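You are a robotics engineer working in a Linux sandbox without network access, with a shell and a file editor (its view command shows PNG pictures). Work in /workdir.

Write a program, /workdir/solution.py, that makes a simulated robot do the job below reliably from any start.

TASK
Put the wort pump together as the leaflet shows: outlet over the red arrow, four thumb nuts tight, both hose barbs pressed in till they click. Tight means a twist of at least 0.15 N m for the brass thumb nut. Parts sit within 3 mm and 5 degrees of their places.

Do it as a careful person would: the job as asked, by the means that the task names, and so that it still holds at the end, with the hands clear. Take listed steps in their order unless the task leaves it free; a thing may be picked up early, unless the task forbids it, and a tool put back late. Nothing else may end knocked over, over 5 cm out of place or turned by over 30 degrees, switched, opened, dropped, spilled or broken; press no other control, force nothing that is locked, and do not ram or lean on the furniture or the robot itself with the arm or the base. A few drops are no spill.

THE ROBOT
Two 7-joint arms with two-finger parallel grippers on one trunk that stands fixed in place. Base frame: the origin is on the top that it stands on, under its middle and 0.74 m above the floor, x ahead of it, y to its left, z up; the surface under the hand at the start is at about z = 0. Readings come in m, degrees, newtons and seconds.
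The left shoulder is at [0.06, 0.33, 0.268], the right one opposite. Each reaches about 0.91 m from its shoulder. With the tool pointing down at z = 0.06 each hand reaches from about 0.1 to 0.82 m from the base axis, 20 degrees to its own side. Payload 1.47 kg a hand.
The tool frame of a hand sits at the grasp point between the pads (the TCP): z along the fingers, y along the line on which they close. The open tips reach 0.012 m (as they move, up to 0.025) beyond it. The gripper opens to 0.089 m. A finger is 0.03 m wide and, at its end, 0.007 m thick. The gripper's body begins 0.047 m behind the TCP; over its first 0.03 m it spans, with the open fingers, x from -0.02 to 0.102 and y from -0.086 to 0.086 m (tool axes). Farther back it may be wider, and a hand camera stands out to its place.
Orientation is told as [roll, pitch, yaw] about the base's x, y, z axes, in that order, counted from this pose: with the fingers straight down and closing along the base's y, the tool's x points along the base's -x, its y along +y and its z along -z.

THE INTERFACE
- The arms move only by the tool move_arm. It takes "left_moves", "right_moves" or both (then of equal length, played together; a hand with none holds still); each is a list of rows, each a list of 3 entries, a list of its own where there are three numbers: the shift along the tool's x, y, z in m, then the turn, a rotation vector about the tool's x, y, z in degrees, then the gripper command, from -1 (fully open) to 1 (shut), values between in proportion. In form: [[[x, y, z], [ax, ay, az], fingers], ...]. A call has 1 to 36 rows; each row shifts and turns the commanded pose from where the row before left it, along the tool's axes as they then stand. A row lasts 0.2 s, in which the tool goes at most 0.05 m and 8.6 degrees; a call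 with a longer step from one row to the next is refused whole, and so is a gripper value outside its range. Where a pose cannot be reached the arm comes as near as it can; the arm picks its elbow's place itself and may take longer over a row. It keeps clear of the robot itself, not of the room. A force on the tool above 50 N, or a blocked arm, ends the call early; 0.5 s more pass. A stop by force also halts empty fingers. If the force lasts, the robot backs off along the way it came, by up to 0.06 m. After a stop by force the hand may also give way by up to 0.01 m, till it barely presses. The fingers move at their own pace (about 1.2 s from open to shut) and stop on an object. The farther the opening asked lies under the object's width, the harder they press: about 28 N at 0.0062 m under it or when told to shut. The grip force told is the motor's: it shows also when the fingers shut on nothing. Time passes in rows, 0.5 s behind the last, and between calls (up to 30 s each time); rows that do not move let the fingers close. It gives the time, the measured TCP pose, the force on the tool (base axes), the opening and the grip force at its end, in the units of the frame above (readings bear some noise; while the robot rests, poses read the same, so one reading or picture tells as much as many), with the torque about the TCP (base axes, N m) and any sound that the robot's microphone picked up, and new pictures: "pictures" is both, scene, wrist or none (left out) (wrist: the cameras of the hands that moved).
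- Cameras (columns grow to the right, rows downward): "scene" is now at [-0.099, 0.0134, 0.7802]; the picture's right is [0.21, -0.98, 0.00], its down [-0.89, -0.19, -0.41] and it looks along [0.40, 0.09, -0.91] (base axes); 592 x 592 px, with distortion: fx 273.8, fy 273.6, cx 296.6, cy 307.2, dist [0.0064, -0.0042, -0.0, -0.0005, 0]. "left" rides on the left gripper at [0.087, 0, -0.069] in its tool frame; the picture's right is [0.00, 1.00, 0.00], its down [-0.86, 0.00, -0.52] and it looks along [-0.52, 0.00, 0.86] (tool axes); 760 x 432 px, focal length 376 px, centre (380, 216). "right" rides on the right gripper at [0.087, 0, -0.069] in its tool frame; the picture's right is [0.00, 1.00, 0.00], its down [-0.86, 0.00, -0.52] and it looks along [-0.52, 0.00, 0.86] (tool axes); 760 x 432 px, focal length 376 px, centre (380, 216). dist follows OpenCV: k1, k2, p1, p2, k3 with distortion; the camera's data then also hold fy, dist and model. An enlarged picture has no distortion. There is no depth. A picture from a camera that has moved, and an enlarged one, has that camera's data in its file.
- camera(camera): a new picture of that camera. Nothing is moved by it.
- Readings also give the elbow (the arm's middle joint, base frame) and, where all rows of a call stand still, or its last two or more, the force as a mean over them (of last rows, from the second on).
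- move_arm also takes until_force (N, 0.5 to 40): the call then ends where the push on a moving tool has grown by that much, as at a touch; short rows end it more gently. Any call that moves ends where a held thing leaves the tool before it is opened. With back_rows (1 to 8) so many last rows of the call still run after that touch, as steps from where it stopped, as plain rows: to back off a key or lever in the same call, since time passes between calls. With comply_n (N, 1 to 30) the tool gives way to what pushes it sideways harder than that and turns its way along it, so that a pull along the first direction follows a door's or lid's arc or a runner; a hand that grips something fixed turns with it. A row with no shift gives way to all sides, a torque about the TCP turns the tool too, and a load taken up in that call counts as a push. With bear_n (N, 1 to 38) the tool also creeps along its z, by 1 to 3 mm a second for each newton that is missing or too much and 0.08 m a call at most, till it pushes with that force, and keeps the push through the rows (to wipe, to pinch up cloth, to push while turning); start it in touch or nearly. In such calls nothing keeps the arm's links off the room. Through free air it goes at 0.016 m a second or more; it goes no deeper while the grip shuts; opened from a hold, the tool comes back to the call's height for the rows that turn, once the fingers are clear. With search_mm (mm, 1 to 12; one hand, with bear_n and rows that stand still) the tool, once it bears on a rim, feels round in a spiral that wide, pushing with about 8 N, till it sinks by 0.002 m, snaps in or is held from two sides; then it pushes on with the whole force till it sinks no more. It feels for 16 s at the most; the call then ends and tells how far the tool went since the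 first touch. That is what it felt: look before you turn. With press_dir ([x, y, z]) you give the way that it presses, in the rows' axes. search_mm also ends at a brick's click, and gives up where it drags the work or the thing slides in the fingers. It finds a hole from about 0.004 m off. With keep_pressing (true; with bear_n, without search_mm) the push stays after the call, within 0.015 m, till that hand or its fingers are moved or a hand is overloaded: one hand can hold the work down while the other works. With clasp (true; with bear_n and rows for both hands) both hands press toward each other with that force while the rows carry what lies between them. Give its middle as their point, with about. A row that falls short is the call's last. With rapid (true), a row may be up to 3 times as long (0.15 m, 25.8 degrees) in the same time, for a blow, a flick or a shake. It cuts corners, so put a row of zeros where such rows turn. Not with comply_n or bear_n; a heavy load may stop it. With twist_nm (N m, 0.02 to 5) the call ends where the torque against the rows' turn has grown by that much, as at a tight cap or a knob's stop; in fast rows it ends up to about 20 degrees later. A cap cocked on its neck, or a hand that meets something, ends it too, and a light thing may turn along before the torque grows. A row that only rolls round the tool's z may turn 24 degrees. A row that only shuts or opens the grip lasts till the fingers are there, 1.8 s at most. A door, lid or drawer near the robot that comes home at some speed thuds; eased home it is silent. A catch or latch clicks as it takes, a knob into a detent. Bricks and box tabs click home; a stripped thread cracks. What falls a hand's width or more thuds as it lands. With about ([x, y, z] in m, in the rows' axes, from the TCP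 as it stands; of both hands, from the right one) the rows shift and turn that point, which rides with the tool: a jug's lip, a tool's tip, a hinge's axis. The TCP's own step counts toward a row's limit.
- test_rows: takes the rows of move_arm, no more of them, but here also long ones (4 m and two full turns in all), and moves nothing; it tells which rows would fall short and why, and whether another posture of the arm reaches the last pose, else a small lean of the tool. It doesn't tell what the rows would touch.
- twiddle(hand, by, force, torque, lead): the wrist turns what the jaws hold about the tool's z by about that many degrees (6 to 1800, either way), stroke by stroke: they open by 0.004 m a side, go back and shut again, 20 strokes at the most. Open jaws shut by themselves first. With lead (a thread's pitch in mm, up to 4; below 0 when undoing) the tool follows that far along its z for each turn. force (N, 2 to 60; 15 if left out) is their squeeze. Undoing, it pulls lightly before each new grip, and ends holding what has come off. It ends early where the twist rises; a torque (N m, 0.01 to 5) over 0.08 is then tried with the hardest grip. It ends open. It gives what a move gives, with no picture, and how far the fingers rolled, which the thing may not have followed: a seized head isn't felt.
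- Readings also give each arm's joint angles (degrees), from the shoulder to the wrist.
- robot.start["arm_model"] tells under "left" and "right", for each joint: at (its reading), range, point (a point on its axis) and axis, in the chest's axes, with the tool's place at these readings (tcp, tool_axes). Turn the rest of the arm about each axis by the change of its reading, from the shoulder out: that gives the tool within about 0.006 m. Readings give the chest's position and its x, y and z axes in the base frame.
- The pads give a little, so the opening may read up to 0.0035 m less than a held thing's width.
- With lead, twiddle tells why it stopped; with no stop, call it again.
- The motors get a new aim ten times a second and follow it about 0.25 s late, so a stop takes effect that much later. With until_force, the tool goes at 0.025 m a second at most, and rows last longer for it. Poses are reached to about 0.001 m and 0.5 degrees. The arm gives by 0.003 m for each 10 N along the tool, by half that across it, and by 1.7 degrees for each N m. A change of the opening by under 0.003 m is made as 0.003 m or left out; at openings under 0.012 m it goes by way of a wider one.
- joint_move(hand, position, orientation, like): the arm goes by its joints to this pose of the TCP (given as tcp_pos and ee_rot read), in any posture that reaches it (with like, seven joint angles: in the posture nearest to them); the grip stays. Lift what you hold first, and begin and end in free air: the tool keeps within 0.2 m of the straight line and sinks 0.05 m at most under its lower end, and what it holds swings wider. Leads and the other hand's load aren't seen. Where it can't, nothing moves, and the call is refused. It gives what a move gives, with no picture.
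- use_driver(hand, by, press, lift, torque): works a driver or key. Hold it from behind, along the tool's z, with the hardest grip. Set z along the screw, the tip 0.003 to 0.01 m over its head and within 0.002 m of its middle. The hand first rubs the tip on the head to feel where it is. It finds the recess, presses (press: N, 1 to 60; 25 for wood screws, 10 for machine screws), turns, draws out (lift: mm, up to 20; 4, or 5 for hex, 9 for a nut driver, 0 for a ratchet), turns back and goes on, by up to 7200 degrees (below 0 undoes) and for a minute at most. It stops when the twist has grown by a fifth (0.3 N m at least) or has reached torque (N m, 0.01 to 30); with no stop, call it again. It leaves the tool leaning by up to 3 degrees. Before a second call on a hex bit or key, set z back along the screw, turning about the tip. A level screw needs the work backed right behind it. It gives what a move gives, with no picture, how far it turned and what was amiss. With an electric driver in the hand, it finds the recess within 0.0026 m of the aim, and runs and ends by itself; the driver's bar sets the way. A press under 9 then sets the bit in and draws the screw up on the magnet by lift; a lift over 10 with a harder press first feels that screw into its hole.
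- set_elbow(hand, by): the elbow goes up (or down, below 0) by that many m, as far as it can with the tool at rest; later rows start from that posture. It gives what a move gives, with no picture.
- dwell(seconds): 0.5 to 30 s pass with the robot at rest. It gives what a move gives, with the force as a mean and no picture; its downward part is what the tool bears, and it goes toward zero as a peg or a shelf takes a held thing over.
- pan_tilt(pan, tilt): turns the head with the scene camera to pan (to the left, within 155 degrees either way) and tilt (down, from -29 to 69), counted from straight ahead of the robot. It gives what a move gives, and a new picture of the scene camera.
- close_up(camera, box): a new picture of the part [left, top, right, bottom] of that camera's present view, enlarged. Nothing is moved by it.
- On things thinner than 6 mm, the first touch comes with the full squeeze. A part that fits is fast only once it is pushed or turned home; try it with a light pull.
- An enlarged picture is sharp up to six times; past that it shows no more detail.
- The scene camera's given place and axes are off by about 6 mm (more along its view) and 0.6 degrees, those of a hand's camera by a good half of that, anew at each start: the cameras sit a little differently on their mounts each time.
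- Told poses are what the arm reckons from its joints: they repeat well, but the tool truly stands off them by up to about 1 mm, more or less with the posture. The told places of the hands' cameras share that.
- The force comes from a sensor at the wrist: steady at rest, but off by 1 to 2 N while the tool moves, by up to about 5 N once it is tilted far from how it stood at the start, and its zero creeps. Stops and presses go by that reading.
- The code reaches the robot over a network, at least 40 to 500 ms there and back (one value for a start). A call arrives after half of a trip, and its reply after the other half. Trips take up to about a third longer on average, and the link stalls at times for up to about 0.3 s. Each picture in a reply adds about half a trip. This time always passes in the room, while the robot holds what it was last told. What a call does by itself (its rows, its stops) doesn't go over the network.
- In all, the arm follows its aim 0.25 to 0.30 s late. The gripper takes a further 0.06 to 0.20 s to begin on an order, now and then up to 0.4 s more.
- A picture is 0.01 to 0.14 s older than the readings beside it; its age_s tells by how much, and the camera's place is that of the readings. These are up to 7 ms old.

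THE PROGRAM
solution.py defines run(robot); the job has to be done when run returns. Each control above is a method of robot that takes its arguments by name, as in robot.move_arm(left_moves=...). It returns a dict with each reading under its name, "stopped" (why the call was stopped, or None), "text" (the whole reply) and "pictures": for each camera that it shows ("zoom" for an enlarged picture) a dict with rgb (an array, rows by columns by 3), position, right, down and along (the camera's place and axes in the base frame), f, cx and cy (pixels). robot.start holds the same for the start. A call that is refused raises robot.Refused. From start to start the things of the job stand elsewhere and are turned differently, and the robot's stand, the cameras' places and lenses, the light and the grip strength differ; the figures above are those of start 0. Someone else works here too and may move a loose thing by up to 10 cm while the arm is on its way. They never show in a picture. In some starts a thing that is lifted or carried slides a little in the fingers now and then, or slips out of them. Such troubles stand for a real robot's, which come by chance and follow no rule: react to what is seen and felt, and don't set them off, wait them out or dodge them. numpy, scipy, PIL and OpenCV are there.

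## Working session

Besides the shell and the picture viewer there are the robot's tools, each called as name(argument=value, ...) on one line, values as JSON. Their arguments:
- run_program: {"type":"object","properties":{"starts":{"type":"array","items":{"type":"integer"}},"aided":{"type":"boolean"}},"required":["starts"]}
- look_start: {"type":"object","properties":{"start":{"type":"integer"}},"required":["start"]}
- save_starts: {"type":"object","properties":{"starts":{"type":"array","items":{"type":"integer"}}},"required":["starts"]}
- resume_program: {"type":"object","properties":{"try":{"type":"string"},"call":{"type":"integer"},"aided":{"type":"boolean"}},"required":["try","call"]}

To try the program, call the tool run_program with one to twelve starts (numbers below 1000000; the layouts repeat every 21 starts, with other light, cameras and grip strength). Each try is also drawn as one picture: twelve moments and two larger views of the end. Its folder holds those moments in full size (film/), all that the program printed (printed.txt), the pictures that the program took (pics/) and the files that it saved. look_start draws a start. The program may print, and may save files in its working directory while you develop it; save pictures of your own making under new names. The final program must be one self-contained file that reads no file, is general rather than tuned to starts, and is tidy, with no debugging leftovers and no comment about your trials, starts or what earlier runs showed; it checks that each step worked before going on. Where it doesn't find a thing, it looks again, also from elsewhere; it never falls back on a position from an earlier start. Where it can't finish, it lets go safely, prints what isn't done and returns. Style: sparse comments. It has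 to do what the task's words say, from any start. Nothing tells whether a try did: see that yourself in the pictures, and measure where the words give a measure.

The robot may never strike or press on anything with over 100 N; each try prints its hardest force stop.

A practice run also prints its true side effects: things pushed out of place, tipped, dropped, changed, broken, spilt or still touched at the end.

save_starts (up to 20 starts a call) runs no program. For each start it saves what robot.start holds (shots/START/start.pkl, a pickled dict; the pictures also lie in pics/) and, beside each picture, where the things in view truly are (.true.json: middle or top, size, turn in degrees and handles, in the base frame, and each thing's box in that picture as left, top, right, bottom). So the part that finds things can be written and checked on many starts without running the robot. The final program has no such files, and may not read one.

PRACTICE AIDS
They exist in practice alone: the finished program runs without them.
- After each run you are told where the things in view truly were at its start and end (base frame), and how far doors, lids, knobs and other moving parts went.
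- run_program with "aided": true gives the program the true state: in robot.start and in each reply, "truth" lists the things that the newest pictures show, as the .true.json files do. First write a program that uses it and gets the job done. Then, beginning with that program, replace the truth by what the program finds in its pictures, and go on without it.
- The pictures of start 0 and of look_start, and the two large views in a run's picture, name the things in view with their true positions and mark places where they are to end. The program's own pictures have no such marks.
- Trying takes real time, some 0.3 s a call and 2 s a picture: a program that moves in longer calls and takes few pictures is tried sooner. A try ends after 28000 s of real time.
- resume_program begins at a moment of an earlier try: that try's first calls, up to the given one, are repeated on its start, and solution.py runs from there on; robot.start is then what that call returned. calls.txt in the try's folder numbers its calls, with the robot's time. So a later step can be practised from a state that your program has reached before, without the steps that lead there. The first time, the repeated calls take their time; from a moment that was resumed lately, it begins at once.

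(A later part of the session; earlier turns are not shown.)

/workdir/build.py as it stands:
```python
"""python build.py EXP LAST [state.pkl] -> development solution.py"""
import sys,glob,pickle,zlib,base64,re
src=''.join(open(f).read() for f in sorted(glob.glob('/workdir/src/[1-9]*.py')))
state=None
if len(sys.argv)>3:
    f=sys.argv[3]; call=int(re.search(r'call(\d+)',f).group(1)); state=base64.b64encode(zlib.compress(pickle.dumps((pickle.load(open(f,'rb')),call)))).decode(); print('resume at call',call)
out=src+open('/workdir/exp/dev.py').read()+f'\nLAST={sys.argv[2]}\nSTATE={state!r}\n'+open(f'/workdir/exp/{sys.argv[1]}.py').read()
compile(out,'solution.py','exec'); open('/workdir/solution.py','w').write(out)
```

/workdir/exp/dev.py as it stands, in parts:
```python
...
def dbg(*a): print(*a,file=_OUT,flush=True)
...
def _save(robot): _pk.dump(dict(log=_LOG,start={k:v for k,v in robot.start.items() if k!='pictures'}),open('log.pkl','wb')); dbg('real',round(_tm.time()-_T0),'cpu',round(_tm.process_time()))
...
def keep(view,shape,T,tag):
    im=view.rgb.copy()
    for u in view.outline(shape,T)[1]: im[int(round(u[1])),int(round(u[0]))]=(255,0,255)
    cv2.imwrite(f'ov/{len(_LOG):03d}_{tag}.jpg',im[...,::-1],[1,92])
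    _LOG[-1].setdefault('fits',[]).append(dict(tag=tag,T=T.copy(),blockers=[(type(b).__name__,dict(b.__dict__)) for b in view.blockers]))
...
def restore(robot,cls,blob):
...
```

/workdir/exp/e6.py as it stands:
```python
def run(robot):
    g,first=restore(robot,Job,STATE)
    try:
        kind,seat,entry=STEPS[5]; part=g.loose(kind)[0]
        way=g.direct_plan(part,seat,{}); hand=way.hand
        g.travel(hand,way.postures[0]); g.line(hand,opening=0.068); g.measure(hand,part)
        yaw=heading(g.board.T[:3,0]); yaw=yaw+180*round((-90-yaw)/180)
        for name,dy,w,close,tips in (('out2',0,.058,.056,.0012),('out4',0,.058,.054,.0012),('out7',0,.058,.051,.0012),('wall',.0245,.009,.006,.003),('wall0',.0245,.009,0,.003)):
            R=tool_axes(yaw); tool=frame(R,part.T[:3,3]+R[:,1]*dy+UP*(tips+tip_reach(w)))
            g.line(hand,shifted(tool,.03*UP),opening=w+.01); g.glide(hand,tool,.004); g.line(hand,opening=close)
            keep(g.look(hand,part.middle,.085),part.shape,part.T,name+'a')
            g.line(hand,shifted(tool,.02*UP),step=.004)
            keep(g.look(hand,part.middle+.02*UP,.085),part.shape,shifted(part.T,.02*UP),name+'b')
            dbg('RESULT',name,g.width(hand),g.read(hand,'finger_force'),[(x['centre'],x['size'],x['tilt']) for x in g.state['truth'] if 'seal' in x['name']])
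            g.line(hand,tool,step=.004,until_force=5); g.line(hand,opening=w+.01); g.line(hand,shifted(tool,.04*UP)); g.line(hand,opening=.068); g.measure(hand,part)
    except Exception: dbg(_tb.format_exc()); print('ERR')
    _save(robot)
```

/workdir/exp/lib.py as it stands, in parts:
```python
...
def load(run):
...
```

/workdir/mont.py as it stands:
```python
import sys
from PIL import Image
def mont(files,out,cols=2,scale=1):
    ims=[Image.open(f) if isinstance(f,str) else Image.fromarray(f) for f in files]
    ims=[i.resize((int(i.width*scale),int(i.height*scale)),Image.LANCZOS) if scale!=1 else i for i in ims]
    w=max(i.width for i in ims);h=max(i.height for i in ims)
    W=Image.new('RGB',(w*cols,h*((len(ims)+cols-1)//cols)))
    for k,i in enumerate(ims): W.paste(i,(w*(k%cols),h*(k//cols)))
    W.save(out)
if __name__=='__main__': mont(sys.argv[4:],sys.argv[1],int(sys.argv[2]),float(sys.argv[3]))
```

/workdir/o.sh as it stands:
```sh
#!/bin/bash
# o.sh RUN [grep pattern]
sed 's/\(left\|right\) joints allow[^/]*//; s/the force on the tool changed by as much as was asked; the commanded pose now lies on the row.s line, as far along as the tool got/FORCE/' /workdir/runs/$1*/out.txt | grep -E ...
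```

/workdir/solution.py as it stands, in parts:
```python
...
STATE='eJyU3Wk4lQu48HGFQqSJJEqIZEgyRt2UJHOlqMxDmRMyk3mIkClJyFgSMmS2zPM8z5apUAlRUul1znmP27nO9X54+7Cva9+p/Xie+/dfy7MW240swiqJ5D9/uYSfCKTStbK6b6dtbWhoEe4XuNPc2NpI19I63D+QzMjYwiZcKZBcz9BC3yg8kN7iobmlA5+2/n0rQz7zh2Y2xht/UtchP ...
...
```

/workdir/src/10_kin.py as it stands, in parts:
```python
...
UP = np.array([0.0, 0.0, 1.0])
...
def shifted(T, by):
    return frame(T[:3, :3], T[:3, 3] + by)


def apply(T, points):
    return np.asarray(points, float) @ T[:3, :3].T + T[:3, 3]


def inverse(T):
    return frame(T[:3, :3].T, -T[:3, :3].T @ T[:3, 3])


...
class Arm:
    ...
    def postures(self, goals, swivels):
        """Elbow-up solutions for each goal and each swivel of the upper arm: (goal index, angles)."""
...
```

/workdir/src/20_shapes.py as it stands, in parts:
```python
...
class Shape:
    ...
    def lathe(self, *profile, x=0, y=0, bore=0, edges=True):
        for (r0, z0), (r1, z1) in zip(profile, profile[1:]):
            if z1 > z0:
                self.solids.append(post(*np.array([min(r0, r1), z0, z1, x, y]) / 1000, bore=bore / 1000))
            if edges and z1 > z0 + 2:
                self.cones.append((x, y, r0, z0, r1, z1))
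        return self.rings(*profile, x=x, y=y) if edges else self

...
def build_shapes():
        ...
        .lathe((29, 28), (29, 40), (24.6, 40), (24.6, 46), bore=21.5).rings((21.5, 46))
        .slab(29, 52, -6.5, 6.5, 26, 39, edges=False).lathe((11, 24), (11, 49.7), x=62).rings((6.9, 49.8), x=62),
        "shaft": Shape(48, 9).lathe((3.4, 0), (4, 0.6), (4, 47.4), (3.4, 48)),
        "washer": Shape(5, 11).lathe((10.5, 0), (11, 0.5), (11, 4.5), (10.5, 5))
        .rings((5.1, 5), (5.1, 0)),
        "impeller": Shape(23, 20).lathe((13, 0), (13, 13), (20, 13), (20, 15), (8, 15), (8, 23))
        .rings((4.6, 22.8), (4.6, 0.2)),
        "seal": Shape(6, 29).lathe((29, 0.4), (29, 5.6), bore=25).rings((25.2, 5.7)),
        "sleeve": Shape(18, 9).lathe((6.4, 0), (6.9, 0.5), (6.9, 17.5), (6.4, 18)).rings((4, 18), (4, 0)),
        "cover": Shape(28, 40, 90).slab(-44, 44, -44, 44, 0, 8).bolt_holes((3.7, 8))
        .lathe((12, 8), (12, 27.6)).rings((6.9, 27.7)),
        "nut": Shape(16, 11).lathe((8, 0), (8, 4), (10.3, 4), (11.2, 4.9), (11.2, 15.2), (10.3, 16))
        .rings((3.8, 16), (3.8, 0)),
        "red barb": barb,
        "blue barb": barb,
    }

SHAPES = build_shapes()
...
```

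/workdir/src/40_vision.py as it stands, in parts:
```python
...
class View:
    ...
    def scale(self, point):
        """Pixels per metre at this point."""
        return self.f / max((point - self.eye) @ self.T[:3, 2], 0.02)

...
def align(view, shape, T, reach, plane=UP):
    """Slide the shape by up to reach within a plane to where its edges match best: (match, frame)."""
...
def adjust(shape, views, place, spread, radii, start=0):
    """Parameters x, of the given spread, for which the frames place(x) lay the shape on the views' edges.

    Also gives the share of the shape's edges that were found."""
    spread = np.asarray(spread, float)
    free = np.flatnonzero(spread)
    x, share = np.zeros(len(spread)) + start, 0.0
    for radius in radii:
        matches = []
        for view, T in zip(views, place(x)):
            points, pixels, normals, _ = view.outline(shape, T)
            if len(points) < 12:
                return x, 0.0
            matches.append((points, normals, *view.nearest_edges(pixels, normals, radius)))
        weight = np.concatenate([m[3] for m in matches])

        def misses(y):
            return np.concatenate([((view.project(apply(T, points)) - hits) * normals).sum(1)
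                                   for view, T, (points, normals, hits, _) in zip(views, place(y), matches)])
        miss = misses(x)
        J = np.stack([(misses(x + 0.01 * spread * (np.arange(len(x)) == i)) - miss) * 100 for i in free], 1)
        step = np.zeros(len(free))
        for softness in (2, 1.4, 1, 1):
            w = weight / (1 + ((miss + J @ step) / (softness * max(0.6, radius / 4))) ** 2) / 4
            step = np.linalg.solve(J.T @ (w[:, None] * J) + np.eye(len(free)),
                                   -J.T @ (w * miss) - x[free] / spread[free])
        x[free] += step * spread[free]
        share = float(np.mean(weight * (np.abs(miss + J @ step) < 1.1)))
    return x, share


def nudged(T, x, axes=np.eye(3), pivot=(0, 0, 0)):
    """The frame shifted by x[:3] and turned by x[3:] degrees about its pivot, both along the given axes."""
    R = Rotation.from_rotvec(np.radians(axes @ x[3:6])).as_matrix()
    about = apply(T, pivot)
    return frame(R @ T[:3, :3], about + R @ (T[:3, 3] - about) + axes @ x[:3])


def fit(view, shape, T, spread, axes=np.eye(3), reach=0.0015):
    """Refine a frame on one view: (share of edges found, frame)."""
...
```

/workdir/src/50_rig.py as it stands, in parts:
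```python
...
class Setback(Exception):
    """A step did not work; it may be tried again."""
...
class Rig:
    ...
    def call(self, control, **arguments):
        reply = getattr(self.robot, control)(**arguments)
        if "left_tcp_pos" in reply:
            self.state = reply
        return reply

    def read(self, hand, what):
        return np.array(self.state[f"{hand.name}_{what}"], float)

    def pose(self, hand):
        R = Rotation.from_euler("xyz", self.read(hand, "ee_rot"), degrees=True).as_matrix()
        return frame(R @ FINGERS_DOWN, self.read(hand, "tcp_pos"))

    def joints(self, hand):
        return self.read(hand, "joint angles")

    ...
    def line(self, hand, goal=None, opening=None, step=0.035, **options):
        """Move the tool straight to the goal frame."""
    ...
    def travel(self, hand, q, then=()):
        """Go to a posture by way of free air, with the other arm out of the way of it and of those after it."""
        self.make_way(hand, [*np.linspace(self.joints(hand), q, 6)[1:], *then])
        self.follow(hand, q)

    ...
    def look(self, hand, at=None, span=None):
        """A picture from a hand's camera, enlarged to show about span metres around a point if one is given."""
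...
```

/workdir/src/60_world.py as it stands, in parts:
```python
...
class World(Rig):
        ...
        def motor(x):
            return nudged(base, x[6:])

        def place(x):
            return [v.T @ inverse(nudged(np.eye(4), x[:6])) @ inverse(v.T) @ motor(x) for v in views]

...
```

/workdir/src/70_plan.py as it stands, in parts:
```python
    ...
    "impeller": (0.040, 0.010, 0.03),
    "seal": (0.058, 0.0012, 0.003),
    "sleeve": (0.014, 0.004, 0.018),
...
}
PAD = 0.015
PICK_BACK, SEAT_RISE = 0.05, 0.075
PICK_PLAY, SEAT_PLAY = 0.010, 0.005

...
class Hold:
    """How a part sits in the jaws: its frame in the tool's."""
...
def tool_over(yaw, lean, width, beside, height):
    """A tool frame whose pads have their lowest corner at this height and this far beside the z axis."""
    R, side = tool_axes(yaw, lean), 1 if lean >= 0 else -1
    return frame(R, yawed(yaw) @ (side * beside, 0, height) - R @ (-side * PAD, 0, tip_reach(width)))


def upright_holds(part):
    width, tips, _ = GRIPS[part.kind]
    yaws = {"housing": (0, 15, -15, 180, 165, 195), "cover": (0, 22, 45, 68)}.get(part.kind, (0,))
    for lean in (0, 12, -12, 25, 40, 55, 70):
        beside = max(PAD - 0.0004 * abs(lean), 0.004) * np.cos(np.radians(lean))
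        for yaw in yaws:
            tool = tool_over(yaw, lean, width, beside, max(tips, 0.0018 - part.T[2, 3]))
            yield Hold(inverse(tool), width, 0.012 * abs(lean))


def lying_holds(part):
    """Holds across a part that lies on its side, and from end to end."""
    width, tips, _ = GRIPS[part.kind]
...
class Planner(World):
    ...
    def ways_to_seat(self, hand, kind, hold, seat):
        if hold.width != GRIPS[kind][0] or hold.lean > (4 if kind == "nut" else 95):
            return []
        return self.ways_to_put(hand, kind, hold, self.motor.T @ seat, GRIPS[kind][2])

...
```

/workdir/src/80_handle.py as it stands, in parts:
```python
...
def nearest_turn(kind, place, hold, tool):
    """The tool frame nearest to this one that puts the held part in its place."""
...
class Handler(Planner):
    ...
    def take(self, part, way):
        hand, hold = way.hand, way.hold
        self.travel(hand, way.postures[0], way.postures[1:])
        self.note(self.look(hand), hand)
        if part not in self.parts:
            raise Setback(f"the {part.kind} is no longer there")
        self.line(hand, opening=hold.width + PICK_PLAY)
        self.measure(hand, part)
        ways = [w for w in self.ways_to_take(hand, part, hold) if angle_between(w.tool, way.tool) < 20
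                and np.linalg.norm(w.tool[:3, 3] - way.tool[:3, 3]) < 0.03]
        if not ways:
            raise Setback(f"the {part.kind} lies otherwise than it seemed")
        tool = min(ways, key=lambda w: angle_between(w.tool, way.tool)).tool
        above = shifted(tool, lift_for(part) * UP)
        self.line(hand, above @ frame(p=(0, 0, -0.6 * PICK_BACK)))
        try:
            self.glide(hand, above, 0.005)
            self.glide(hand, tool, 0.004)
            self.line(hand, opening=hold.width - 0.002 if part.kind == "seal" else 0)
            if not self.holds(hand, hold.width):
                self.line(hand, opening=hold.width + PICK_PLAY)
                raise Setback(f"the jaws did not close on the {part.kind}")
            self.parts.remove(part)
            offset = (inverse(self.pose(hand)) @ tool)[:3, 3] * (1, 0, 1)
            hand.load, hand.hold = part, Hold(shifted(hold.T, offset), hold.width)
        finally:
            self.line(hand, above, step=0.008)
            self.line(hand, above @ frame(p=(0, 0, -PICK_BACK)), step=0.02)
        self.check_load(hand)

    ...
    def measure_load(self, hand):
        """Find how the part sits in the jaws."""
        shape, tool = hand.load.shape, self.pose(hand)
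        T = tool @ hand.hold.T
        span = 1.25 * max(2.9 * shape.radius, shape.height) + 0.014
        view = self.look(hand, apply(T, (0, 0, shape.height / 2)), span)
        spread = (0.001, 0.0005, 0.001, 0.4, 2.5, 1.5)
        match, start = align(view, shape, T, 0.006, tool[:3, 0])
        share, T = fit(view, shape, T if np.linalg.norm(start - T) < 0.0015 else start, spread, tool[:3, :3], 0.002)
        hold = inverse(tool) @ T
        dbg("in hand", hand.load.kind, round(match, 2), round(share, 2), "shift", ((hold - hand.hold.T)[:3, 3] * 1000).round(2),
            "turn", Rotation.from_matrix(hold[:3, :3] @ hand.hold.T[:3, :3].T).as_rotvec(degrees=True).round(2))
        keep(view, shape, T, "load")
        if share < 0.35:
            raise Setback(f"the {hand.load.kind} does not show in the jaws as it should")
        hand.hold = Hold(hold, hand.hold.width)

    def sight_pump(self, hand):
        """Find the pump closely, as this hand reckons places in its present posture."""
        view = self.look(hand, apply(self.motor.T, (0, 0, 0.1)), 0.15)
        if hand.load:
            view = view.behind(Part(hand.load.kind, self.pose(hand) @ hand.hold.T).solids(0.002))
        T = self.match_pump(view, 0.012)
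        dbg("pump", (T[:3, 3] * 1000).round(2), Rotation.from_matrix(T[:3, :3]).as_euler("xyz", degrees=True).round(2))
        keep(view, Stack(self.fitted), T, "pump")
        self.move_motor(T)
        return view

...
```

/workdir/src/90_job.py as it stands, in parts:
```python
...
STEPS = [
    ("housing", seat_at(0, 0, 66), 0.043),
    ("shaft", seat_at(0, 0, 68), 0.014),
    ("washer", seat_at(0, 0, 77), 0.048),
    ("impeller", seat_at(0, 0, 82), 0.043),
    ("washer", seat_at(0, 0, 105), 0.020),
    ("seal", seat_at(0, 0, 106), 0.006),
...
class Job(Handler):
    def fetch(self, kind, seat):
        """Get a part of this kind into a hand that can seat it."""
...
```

View /tmp/m.png

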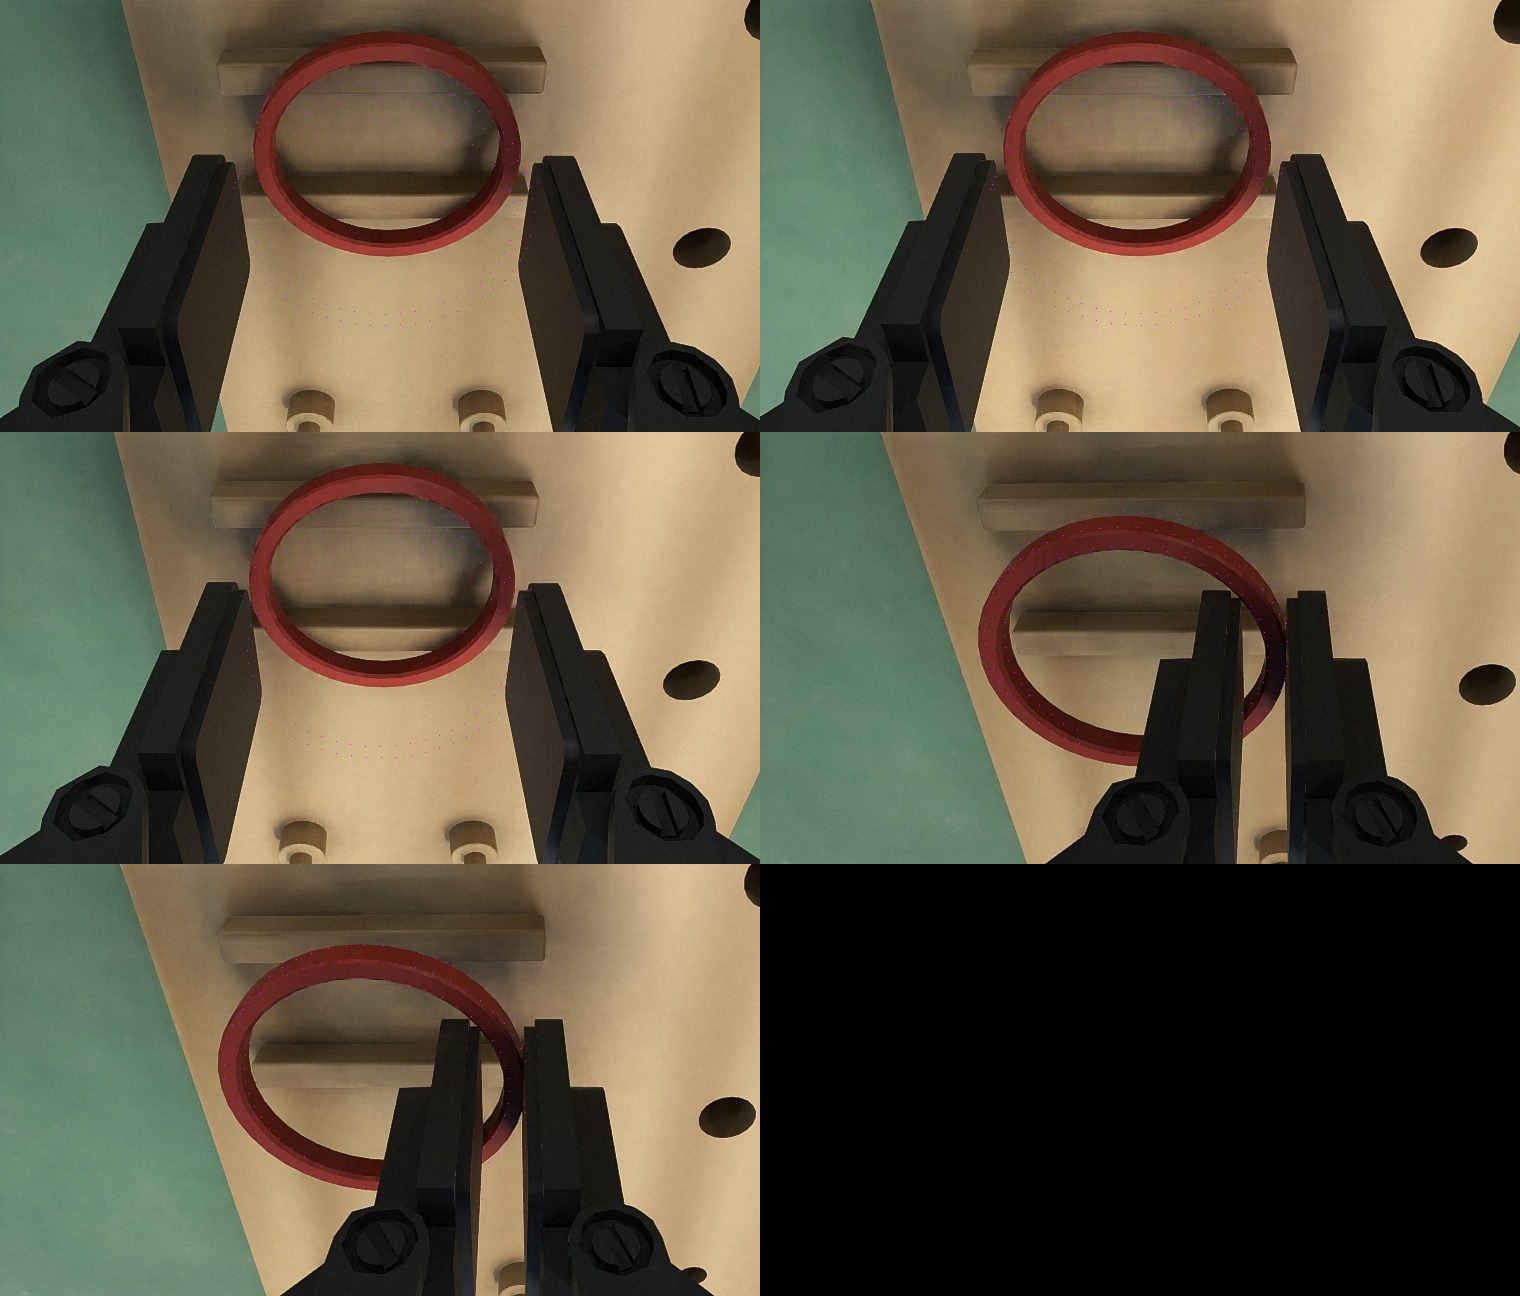

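```bash
cd /workdir
python - <<'E'
s=open('src/70_plan.py').read()
s=s.replace('"seal": (0.058, 0.0012, 0.003)','"seal": (0.0087, 0.003, 0.005)')
s=s.replace('''    for lean in (0, 12, -12, 25, 40, 55, 70):
        beside = max(PAD - 0.0004 * abs(lean), 0.004) * np.cos(np.radians(lean))
        for yaw in yaws:
            tool = tool_over(yaw, lean, width, beside, max(tips, 0.0018 - part.T[2, 3]))
            yield Hold(inverse(tool), width, 0.012 * abs(lean))
''','''    for lean in (0, 12, -12, 25, 40, 55, 70):
        beside = max(PAD - 0.0004 * abs(lean), 0.004) * np.cos(np.radians(lean))
        for yaw in yaws:
            tool = tool_over(yaw, lean, width, beside, max(tips, 0.0018 - part.T[2, 3]))
            if part.kind != "seal":
                yield Hold(inverse(tool), width, 0.012 * abs(lean))
            elif lean == 0:
                yield from (Hold(inverse(shifted(tool, (0, side, 0))), width) for side in (SEAL_WALL, -SEAL_WALL))
''')
s=s.replace("PAD = 0.015\n","PAD = 0.015\nSEAL_WALL = 0.0246\n")
open('src/70_plan.py','w').write(s)
s=open('src/80_handle.py').read()
s=s.replace('opening=hold.width - 0.002 if part.kind == "seal" else 0','opening=0')
open('src/80_handle.py','w').write(s)
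s=open('src/90_job.py').read()
s=s.replace('(0, 0, 68), 0.014','(0, 0, 69), 0.012').replace('(0, 0, 77), 0.048','(0, 0, 78), 0.039').replace('(0, 0, 82), 0.043','(0, 0, 83), 0.034').replace('(0, 0, 105), 0.020','(0, 0, 106), 0.011')
open('src/90_job.py','w').write(s)
E
python build.py e5 11 runs/013_start2/state_05_call136.pkl
```

```text
resume at call 136
```

resume_program(try="013_start2", call=136, aided=true)

```text
start 2: the program ran to its end; ended at 232 s after 28 calls; force stops 0; side effects: none; picture: runs/015_start2/film.png
truly, at the start (base frame, m): pump motor middle [0.332, 0.225, 0.065], turned -108.0 degrees; pump housing middle [0.356, 0.408, 0.025], turned -104.0 degrees; ceramic shaft middle [0.436, -0.088, 0.028], turned -103.0 degrees; thrust washer middle [0.382, -0.075, 0.039], turned -103.0 degrees; impeller middle [0.17, 0.086, 0.012], turned -36.0 degrees; thrust washer middle [0.329, -0.063, 0.039], turned -103.0 degrees; housing seal middle [0.377, 0.039, 0.039], turned -103.0 degrees; pump cover middle [0.349, 0.664, 0.014], turned 151.0 degrees; stud sleeve middle [0.218, 0.173, 0.009], turned 11.0 degrees; stud sleeve middle [0.382, 0.542, 0.009], turned -33.0 degrees; brass thumb nut middle [0.61, -0.112, 0.008], turned 102.0 degrees; brass thumb nut middle [0.474, 0.163, 0.008], turned 42.0 degrees; brass thumb nut middle [0.312, -0.163, 0.008], turned -137.0 degrees; brass thumb nut middle [0.407, -0.156, 0.008], turned -57.0 degrees; blue hose barb middle [0.486, 0.275, 0.011], turned 162.0 degrees; red hose barb middle [0.448, -0.22, 0.011], turned -122.0 degrees
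truly, at the end (base frame, m): pump motor middle [0.332, 0.225, 0.065], turned -108.0 degrees; pump housing middle [0.328, 0.211, 0.091], turned -108.0 degrees; thrust washer middle [0.334, 0.226, 0.108], turned -34.0 degrees; impeller middle [0.334, 0.226, 0.094], turned -25.0 degrees; housing seal middle [0.334, 0.225, 0.109], turned -109.0 degrees; pump cover middle [0.349, 0.664, 0.014], turned 151.0 degrees; stud sleeve middle [0.218, 0.173, 0.009], turned 11.0 degrees; stud sleeve middle [0.328, 0.511, 0.009], turned 171.0 degrees; stud sleeve middle [0.382, 0.542, 0.009], turned -33.0 degrees; stud sleeve middle [0.2, 0.376, 0.009], turned 53.0 degrees; brass thumb nut middle [0.61, -0.112, 0.008], turned 102.0 degrees; brass thumb nut middle [0.474, 0.163, 0.008], turned 42.0 degrees; brass thumb nut middle [0.312, -0.163, 0.008], turned -137.0 degrees; brass thumb nut middle [0.407, -0.156, 0.008], turned -57.0 degrees; blue hose barb middle [0.486, 0.275, 0.011], turned 162.0 degrees; red hose barb middle [0.448, -0.22, 0.011], turned -122.0 degrees
ERR
```

```bash
cd /workdir; cat > tr.py <<'E'
import re,sys
for l in sys.stdin:
    if l.startswith('TRUTH'):
        t=eval(l[6:]); m=[x for x in t if x[0]=='motor']; c=m[0][1] if m else [0,0]
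        l='TRUTH '+' '.join(f"{x[0]}({round((x[1][0]-c[0])*1000)},{round((x[1][1]-c[1])*1000)} z{round(x[2][0]*1000)} t{x[4]})" for x in t)+'\n'
    l=re.sub(r", 'press_dir': \[[^\]]*\]",'',l).replace('; the commanded pose is now the measured one','').replace('tool went since the first touch','went')
    sys.stdout.write(l)
E
sed -i 's#| grep -E#| python /workdir/tr.py | grep -E#' o.sh; ./o.sh 015 '^[^ ]|bear|  File' 320
```

```text
=== step 5 seal
plan seal left lean 0 merit 1.42 False
measure seal 0.95 0.83 [0.3778 0.0388 0.036 ] 0.0
in hand seal 0.77 0.78 shift [ 0.3  -0.19 -0.4 ] turn [ 0.08 -1.34  0.01]
pump [333.22 225.25  -1.05] [  -0.22   -0.11 -108.68]
lowered seal [0.1 0.1 4.2] drop 0.004
TRUTH motor(0,0 z0 t0) housing(-4,-14 z66 t0) shaft(1,1 z69 t1) washer(2,1 z106 t0) impeller(2,1 z83 t0) seal(2,0 z106 t0)
=== step 6 sleeve
plan sleeve left lean 0 merit 1.46 False
measure sleeve 0.77 0.29 [0.3832 0.5433 0.    ] 0.0
Traceback (most recent call last):
  File "solution.py", line 1759, in run
  File "solution.py", line 1688, in step
  File "solution.py", line 1640, in fetch
  File "solution.py", line 1506, in take
  File "solution.py", line 1496, in measure
<run_path>.Setback: the sleeve does not look as it should
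mounts [array([ 1.82,  2.09, -4.34]), array([0., 0., 0.])]
real 66 cpu 4
```

```bash
cd /workdir; python -c "
from mont import mont
import glob
f=sorted(glob.glob('runs/015_start2/ov/*.jpg'))
mont(f[-4:],'/tmp/m.png',2,1.0)"
```

```text
(no output)
```

View /tmp/m.png

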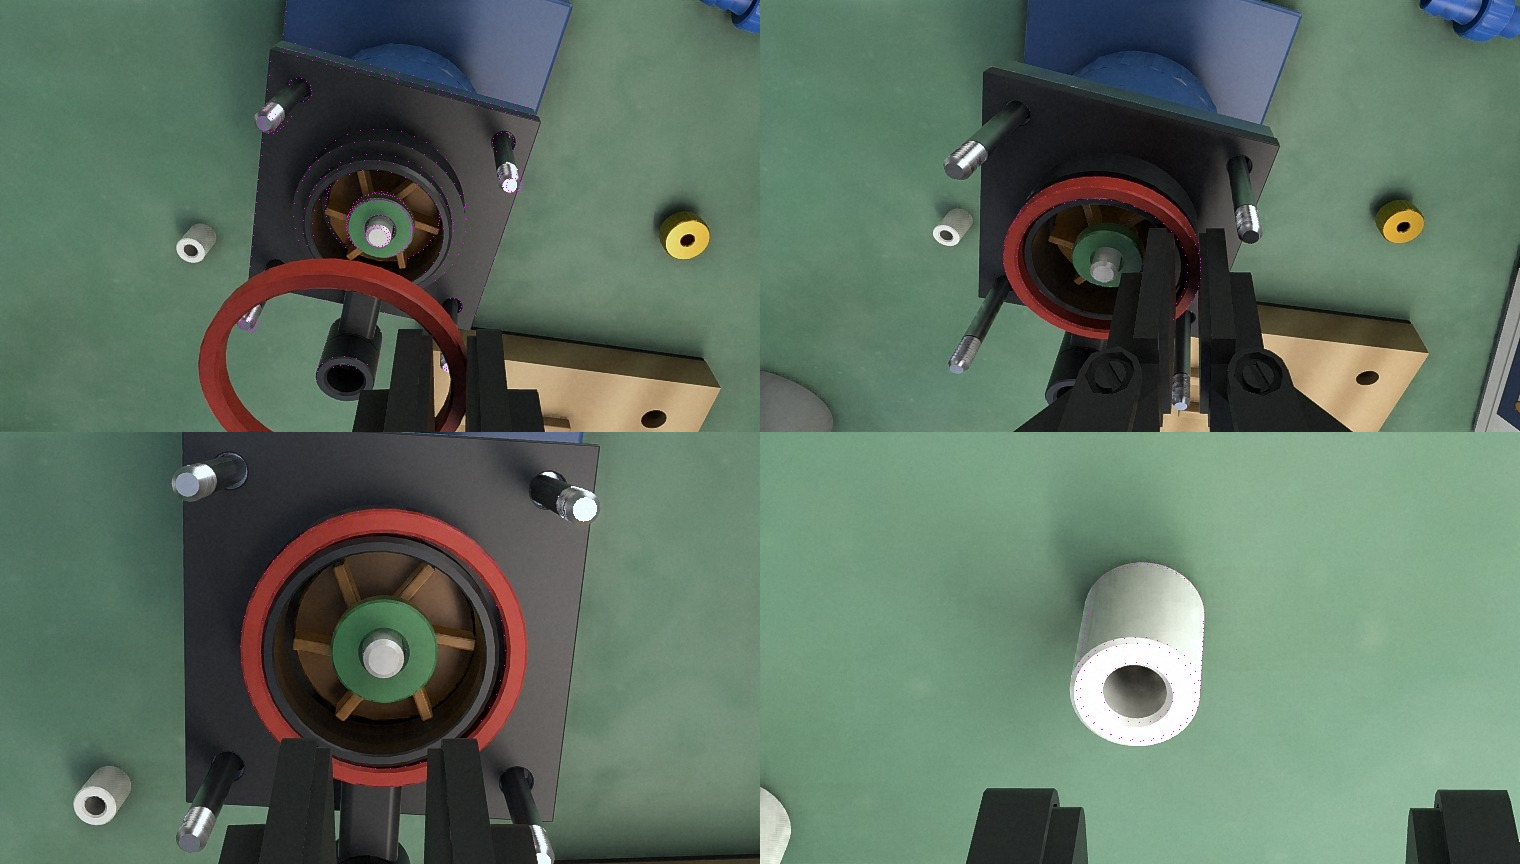

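```bash
cd /workdir; python - <<'E'
s=open('src/40_vision.py').read()
s=s.replace('''    x, share = np.zeros(len(spread)) + start, 0.0
    for radius in radii:
        matches = []
''','''    x, share = np.zeros(len(spread)) + start, 0.0
    slack = max(1.1, 0.00033 * views[0].scale(place(x)[0][:3, 3]))
    for radius in np.maximum(radii, 1.8 * slack):
        matches = []
''').replace("np.abs(miss + J @ step) < 1.1","np.abs(miss + J @ step) < slack")
open('src/40_vision.py','w').write(s)
E
ls runs/015_start2/*.pkl; python build.py e5 11 runs/015_start2/state_06_call*.pkl
```

```text
runs/015_start2/log.pkl
runs/015_start2/state_05_call136.pkl
runs/015_start2/state_06_call159.pkl
resume at call 159
```

resume_program(try="015_start2", call=159, aided=true)

```text
start 2: the program ran to its end; ended at 445 s after 136 calls; force stops 0; side effects: none; picture: runs/016_start2/film.png
truly, at the start (base frame, m): pump motor middle [0.332, 0.225, 0.065], turned -108.0 degrees; pump housing middle [0.356, 0.408, 0.025], turned -104.0 degrees; ceramic shaft middle [0.436, -0.088, 0.028], turned -103.0 degrees; thrust washer middle [0.382, -0.075, 0.039], turned -103.0 degrees; impeller middle [0.17, 0.086, 0.012], turned -36.0 degrees; thrust washer middle [0.329, -0.063, 0.039], turned -103.0 degrees; housing seal middle [0.377, 0.039, 0.039], turned -103.0 degrees; pump cover middle [0.349, 0.664, 0.014], turned 151.0 degrees; stud sleeve middle [0.218, 0.173, 0.009], turned 11.0 degrees; stud sleeve middle [0.382, 0.542, 0.009], turned -33.0 degrees; brass thumb nut middle [0.61, -0.112, 0.008], turned 102.0 degrees; brass thumb nut middle [0.474, 0.163, 0.008], turned 42.0 degrees; brass thumb nut middle [0.312, -0.163, 0.008], turned -137.0 degrees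; brass thumb nut middle [0.407, -0.156, 0.008], turned -57.0 degrees; blue hose barb middle [0.486, 0.275, 0.011], turned 162.0 degrees; red hose barb middle [0.448, -0.22, 0.011], turned -122.0 degrees
truly, at the end (base frame, m): pump motor middle [0.332, 0.225, 0.065], turned -108.0 degrees; pump housing middle [0.328, 0.211, 0.091], turned -108.0 degrees; ceramic shaft middle [0.333, 0.225, 0.093], turned -127.0 degrees; thrust washer middle [0.333, 0.226, 0.108], turned -34.0 degrees; pump cover middle [0.332, 0.224, 0.126], turned 72.0 degrees; stud sleeve middle [0.289, 0.203, 0.103], turned 91.0 degrees; brass thumb nut middle [0.61, -0.112, 0.008], turned 102.0 degrees; brass thumb nut middle [0.474, 0.163, 0.008], turned 42.0 degrees; brass thumb nut middle [0.312, -0.163, 0.008], turned -137.0 degrees; brass thumb nut middle [0.407, -0.156, 0.008], turned -57.0 degrees; blue hose barb middle [0.486, 0.275, 0.011], turned 162.0 degrees; red hose barb middle [0.448, -0.22, 0.011], turned -122.0 degrees; pump parts board middle [0.398, -0.007, 0.021], turned -103.0 degrees; leaflet middle [0.651, 0.154, 0.133], turned -84.0 degrees
```

```bash
cd /workdir; ./o.sh 016 '^[^ ]|bear|  File' 320; ls runs/016*/*.pkl
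```

```text
=== step 6 sleeve
plan sleeve left lean 0 merit 1.46 False
measure sleeve 0.78 0.54 [ 0.3829  0.543  -0.    ] 0.0
in hand sleeve 0.78 0.93 shift [ 2.04  0.54 -2.06] turn [-0.15 -0.45 -0.01]
pump [334.21 226.15   0.89] [-9.0000e-02 -2.0000e-02 -1.0945e+02]
lowered sleeve [-0.6  0.3 36.9] drop 0.0
   18 move_ l t256.6 [0.3535, 0.1829, 0.1234] [0.1, -1.2, -63.7] F [0.0, 0.0, 0.9] w 0.0136 28.4 {'bear_n': 9, 'search_mm': 3} / the left went: [-0.0018, 0.0019, -0.0355] / stopped in row 1 (left hand): it sank and bears again, or is held from two sides
lowered sleeve [-2.1  2.2  1.2] drop 0.0
TRUTH motor(0,0 z0 t0) housing(-4,-14 z66 t0) washer(2,1 z106 t0) impeller(2,1 z83 t0) seal(2,0 z106 t0) sleeve(22,-42 z94 t0)
=== step 7 sleeve
plan sleeve left lean 0 merit 1.4 False
measure sleeve 0.78 0.56 [0.3286 0.5119 0.    ] 0.0
in hand sleeve 0.64 0.77 shift [1.43 0.07 0.87] turn [-0.24  6.99  0.21]
pump [332.91 225.25  -0.81] [ 2.0000e-02  2.0000e-01 -1.0869e+02]
lowered sleeve [ 0.2 -0.1 36.6] drop 0.0
   41 move_ l t292.2 [0.3095, 0.2707, 0.1233] [0.3, -5.7, -64.6] F [-0.5, -0.4, 1.6] w 0.0145 27.8 {'bear_n': 9, 'search_mm': 3} / the left went: [-0.0016, 0.0005, -0.0365] / stopped in row 1 (left hand): it sank and bears again, or is held from two sides
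lowered sleeve [-0.9  0.4 -0.1] drop 0.0
TRUTH motor(0,0 z0 t0) housing(-4,-14 z66 t0) washer(2,1 z106 t0) impeller(2,1 z83 t0) seal(2,0 z106 t0) sleeve(-21,43 z94 t0) sleeve(22,-42 z94 t0)
=== step 8 sleeve
plan sleeve right lean 0 merit 1.29 False
plan sleeve right lean 0 merit 1.46 False
measure sleeve 0.86 0.49 [0.2182 0.1733 0.    ] 0.0
in hand sleeve 0.59 0.8 shift [ 2.11 -0.18 -2.4 ] turn [-0.29 -0.6  -0.02]
pump [3.3286e+02 2.2616e+02 2.9000e-01] [  -0.3    -0.11 -108.09]
lowered sleeve [0.6 0.8 2.1] drop 0.0
   78 move_ r t355.8 [0.2894, 0.2022, 0.1238] [-1.3, 1.0, -153.2] F [-0.2, -0.1, 0.5] w 0.0136 28.2 {'bear_n': 9, 'search_mm': 3} / the right went: [-0.0002, -0.0019, -0.0002] / stopped in row 1 (right hand): it sank and bears again, or is held from two sides; the commanded pose is now the measure
lowered sleeve [ 0.3 -1.   2. ] drop 0.0
TRUTH motor(0,0 z0 t0) housing(-4,-14 z66 t0) washer(2,1 z106 t0) impeller(2,1 z83 t0) seal(2,0 z106 t0) sleeve(-42,-22 z94 t0) sleeve(-22,43 z94 t0) sleeve(22,-42 z94 t0)
=== step 9 sleeve
plan sleeve right lean 25 merit 1.15 False
measure sleeve 0.84 0.63 [0.2001 0.3762 0.    ] 0.0
in hand sleeve 0.5 0.77 shift [ 0.77 -0.53 -1.27] turn [-0.11  2.28 -0.69]
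pump [ 3.3276e+02  2.2530e+02 -1.1000e-01] [ 0.0000e+00 -2.0000e-02 -1.0788e+02]
lowered sleeve [0.  0.3 2. ] drop 0.0
TRUTH motor(0,0 z0 t0) housing(-4,-14 z66 t0) shaft(1,1 z69 t1) washer(2,1 z106 t0) impeller(2,1 z83 t0) seal(2,0 z106 t0) sleeve(-42,-22 z94 t0) sleeve(-22,43 z94 t0) sleeve(22,-42 z94 t0) sleeve(43,22 z94 t0)
=== step 10 cover
plan cover left lean 0 merit 1.49 False
measure cover 0.83 0.93 [ 0.3487  0.6642 -0.    ] 60.4
in hand cover 0.59 0.88 shift [-0.76  0.16 -0.01] turn [ 0.06  0.12 -0.04]
pump [ 3.3221e+02  2.2435e+02 -2.0000e-01] [ 6.0000e-02 -1.4000e-01 -1.0835e+02]
lowered cover [ 0.1 -0.1  8.4] drop 0.0
   130 move_ l t437.3 [0.332, 0.2243, 0.1481] [-0.5, 0.0, 140.9] F [-0.3, 0.0, -1.4] w 0.0235 27.6 {'bear_n': 9, 'search_mm': 3} / the left went: [-0.0013, -0.0003, -0.0079] / stopped in row 1 (left hand): it sank and bears again, or is held from two sides; the commanded pose is now the measured o
lowered cover [-1. -0.  0.] drop 0.0
TRUTH motor(0,0 z0 t0) housing(-4,-14 z66 t0) shaft(1,0 z69 t0) washer(1,1 z106 t0) impeller(1,1 z83 t0) seal(2,0 z106 t0) cover(0,-1 z112 t0) sleeve(-43,-22 z94 t0) sleeve(-21,43 z94 t0) sleeve(22,-42 z94 t0) sleeve(43,22 z94 t0)
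mounts [array([ 1.82,  2.09, -4.34]), array([1.18, 2.1 , 5.76])]
real 462 cpu 14
runs/016_start2/log.pkl
runs/016_start2/state_06_call159.pkl
runs/016_start2/state_07_call183.pkl
runs/016_start2/state_08_call206.pkl
runs/016_start2/state_09_call243.pkl
runs/016_start2/state_10_call269.pkl
runs/016_start2/state_11_call295.pkl
```

```bash
cd /workdir; python -c "
from mont import mont
import glob
f=sorted(glob.glob('runs/016_start2/ov/*load.jpg'))
mont(f[:4],'/tmp/m.png',2,1.0)"
```

```text
(no output)
```

View /tmp/m.png

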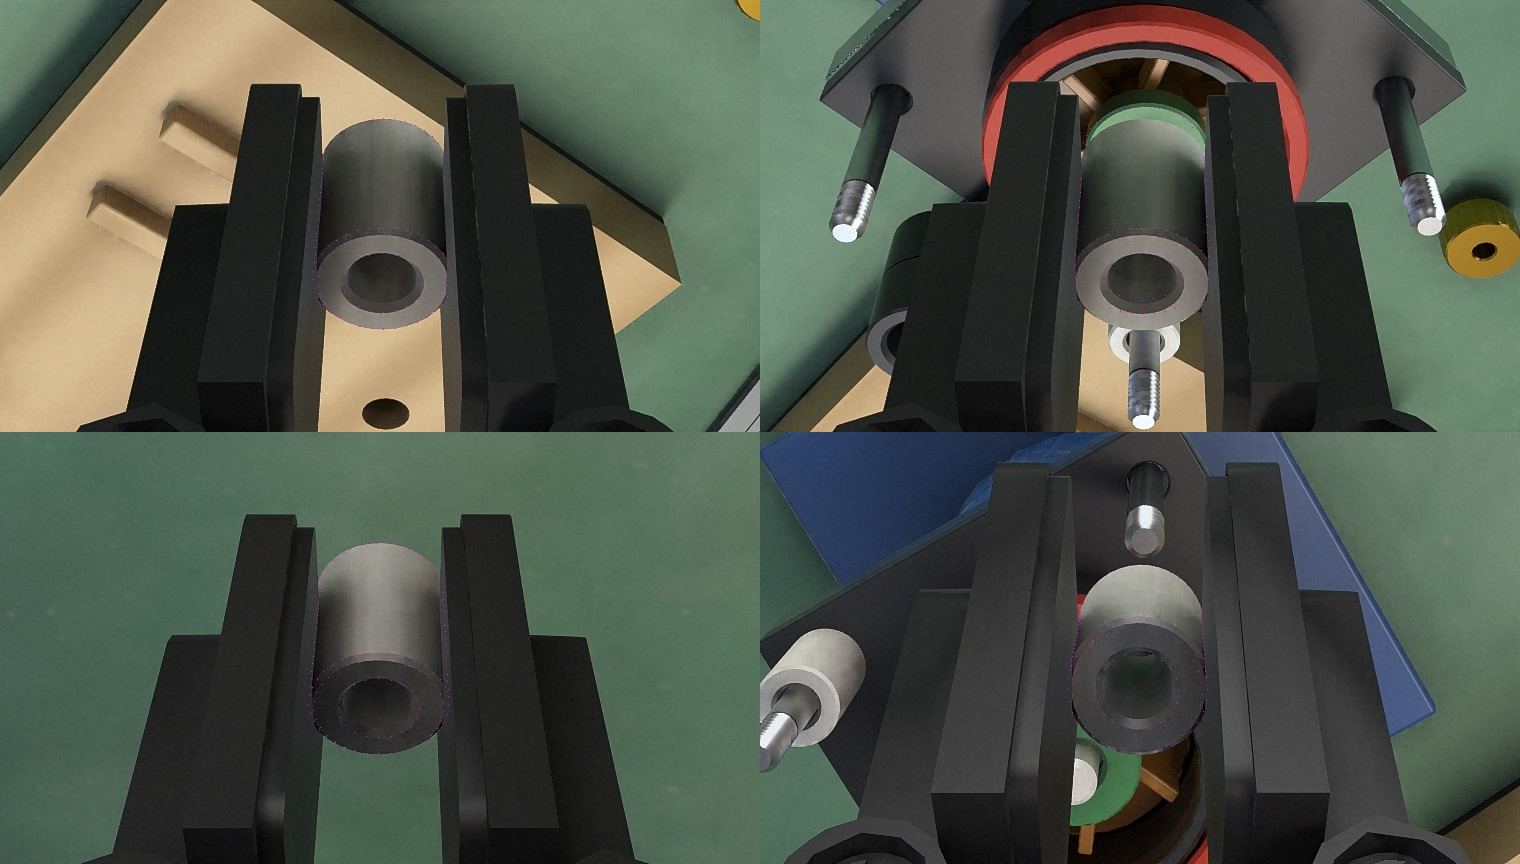

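```bash
cd /workdir; python - <<'E'
s=open('src/20_shapes.py').read()
s=s.replace('lathe((6.4, 0), (6.9, 0.5), (6.9, 17.5), (6.4, 18))','lathe((6.4, 0), (7, 0.6), (7, 17.4), (6.4, 18))')
open('src/20_shapes.py','w').write(s)
s=open('src/80_handle.py').read()
a=s.index('        spread = (0.001, 0.0005, 0.001, 0.4, 2.5, 1.5)'); b=s.index('    def sight_pump')
s=s[:a]+'''        axes = tool[:3, :3]
        firm, rested = fit(view, shape, T, (0.0005, 0.0005, 0, 0, 0, 1.5 * bool(shape.symmetry)), axes, 0.001)
        starts = [align(view, shape, nudged(T, np.array([0, 0, 0, 0, tilt, 0]), axes), 0.008, tool[:3, 0])
                  for tilt in (0, 5, -5, 10, -10, 16, -16)]
        start = max(starts, key=lambda start: start[0])[1]
        share, slid = fit(view, shape, start, (0.001, 0.0005, 0.001, 0.4, 2.5, 1.5), axes, 0.002)
        kept = firm > 0.8 * share and np.linalg.norm((rested - T)[:3, 3]) < 0.0015
        for X in rested, slid: dbg("in hand", hand.load.kind, kept, round(firm, 2), round(share, 2), "shift", (axes.T @ (X - T)[:3, 3] * 1000).round(2), "turn", (axes.T @ Rotation.from_matrix(X[:3, :3] @ T[:3, :3].T).as_rotvec(degrees=True)).round(2))
        keep(view, shape, rested if kept else slid, "load")
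        if max(firm, share) < 0.35:
            raise Setback(f"the {hand.load.kind} does not show in the jaws as it should")
        T = shifted(rested, (T - rested)[:3, 3] / 2) if kept else slid
        hand.hold = Hold(inverse(tool) @ T, hand.hold.width)

'''+s[b:]
open('src/80_handle.py','w').write(s)
E
cat > exp/e6.py <<'E'
def run(robot):
    g,first=restore(robot,Job,STATE)
    try:
        kind,seat,entry=STEPS[11]
        hand=g.fetch(kind,seat); way=g.ways_to_seat(hand,kind,hand.hold,seat)[0]
        g.travel(hand,way.postures[0],way.postures[1:]); g.measure_load(hand); g.sight_pump(hand)
        tool=nearest_turn(kind,g.motor.T@seat,hand.hold,g.pose(hand))
        def res(*a):
            dbg('RESULT',*a,((g.pose(hand)-tool)[:3,3]*1000).round(1),g.read(hand,'wrist_force'),g.read(hand,'wrist_torque'),g.joints(hand))
            keep(g.look(hand,apply(g.motor.T@seat,(0,0,.01)),.06),SHAPES['nut'],g.motor.T@seat,'n')
            dbg([x for x in g.state['truth'] if 'nut' in x['name'] and x['centre'][2]>.1])
        g.line(hand,shifted(tool,.015*UP)); g.line(hand,tool,step=.002,until_force=4); res('touch')
        g.line(hand,bear_n=4); res('bear')
        for by in (360,720,1800,1800):
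            r=g.call('twiddle',hand=hand.name,by=by,lead=1.0,torque=0.25); res('tw',by); dbg(r['text'][-700:])
    except Exception: dbg(_tb.format_exc()); print('ERR')
    _save(robot)
E
python build.py e6 6 runs/016_start2/state_11_call295.pkl
```

```text
resume at call 295
```

resume_program(try="016_start2", call=295, aided=true)

```text
start 2: the program ran to its end; ended at 633 s after 26 calls; force stops 0; side effects: none; picture: runs/017_start2/film.png
truly, at the start (base frame, m): pump motor middle [0.332, 0.225, 0.065], turned -108.0 degrees; pump housing middle [0.356, 0.408, 0.025], turned -104.0 degrees; ceramic shaft middle [0.436, -0.088, 0.028], turned -103.0 degrees; thrust washer middle [0.382, -0.075, 0.039], turned -103.0 degrees; impeller middle [0.17, 0.086, 0.012], turned -36.0 degrees; thrust washer middle [0.329, -0.063, 0.039], turned -103.0 degrees; housing seal middle [0.377, 0.039, 0.039], turned -103.0 degrees; pump cover middle [0.349, 0.664, 0.014], turned 151.0 degrees; stud sleeve middle [0.218, 0.173, 0.009], turned 11.0 degrees; stud sleeve middle [0.382, 0.542, 0.009], turned -33.0 degrees; brass thumb nut middle [0.61, -0.112, 0.008], turned 102.0 degrees; brass thumb nut middle [0.474, 0.163, 0.008], turned 42.0 degrees; brass thumb nut middle [0.312, -0.163, 0.008], turned -137.0 degrees; brass thumb nut middle [0.407, -0.156, 0.008], turned -57.0 degrees; blue hose barb middle [0.486, 0.275, 0.011], turned 162.0 degrees; red hose barb middle [0.448, -0.22, 0.011], turned -122.0 degrees
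truly, at the end (base frame, m): pump motor middle [0.332, 0.225, 0.065], turned -108.0 degrees; pump housing middle [0.328, 0.211, 0.091], turned -108.0 degrees; pump cover middle [0.332, 0.224, 0.126], turned 72.0 degrees; stud sleeve middle [0.354, 0.183, 0.103], turned 1.0 degrees; stud sleeve middle [0.375, 0.247, 0.103], turned -57.0 degrees; brass thumb nut middle [0.61, -0.112, 0.008], turned 102.0 degrees; brass thumb nut middle [0.354, 0.182, 0.128], turned 27.0 degrees; brass thumb nut middle [0.312, -0.163, 0.008], turned -137.0 degrees; brass thumb nut middle [0.407, -0.156, 0.008], turned -57.0 degrees; blue hose barb middle [0.486, 0.275, 0.011], turned 162.0 degrees; red hose barb middle [0.448, -0.22, 0.011], turned -122.0 degrees; pump parts board middle [0.398, -0.007, 0.021], turned -103.0 degrees; leaflet middle [0.651, 0.154, 0.133], turned -84.0 degrees
```

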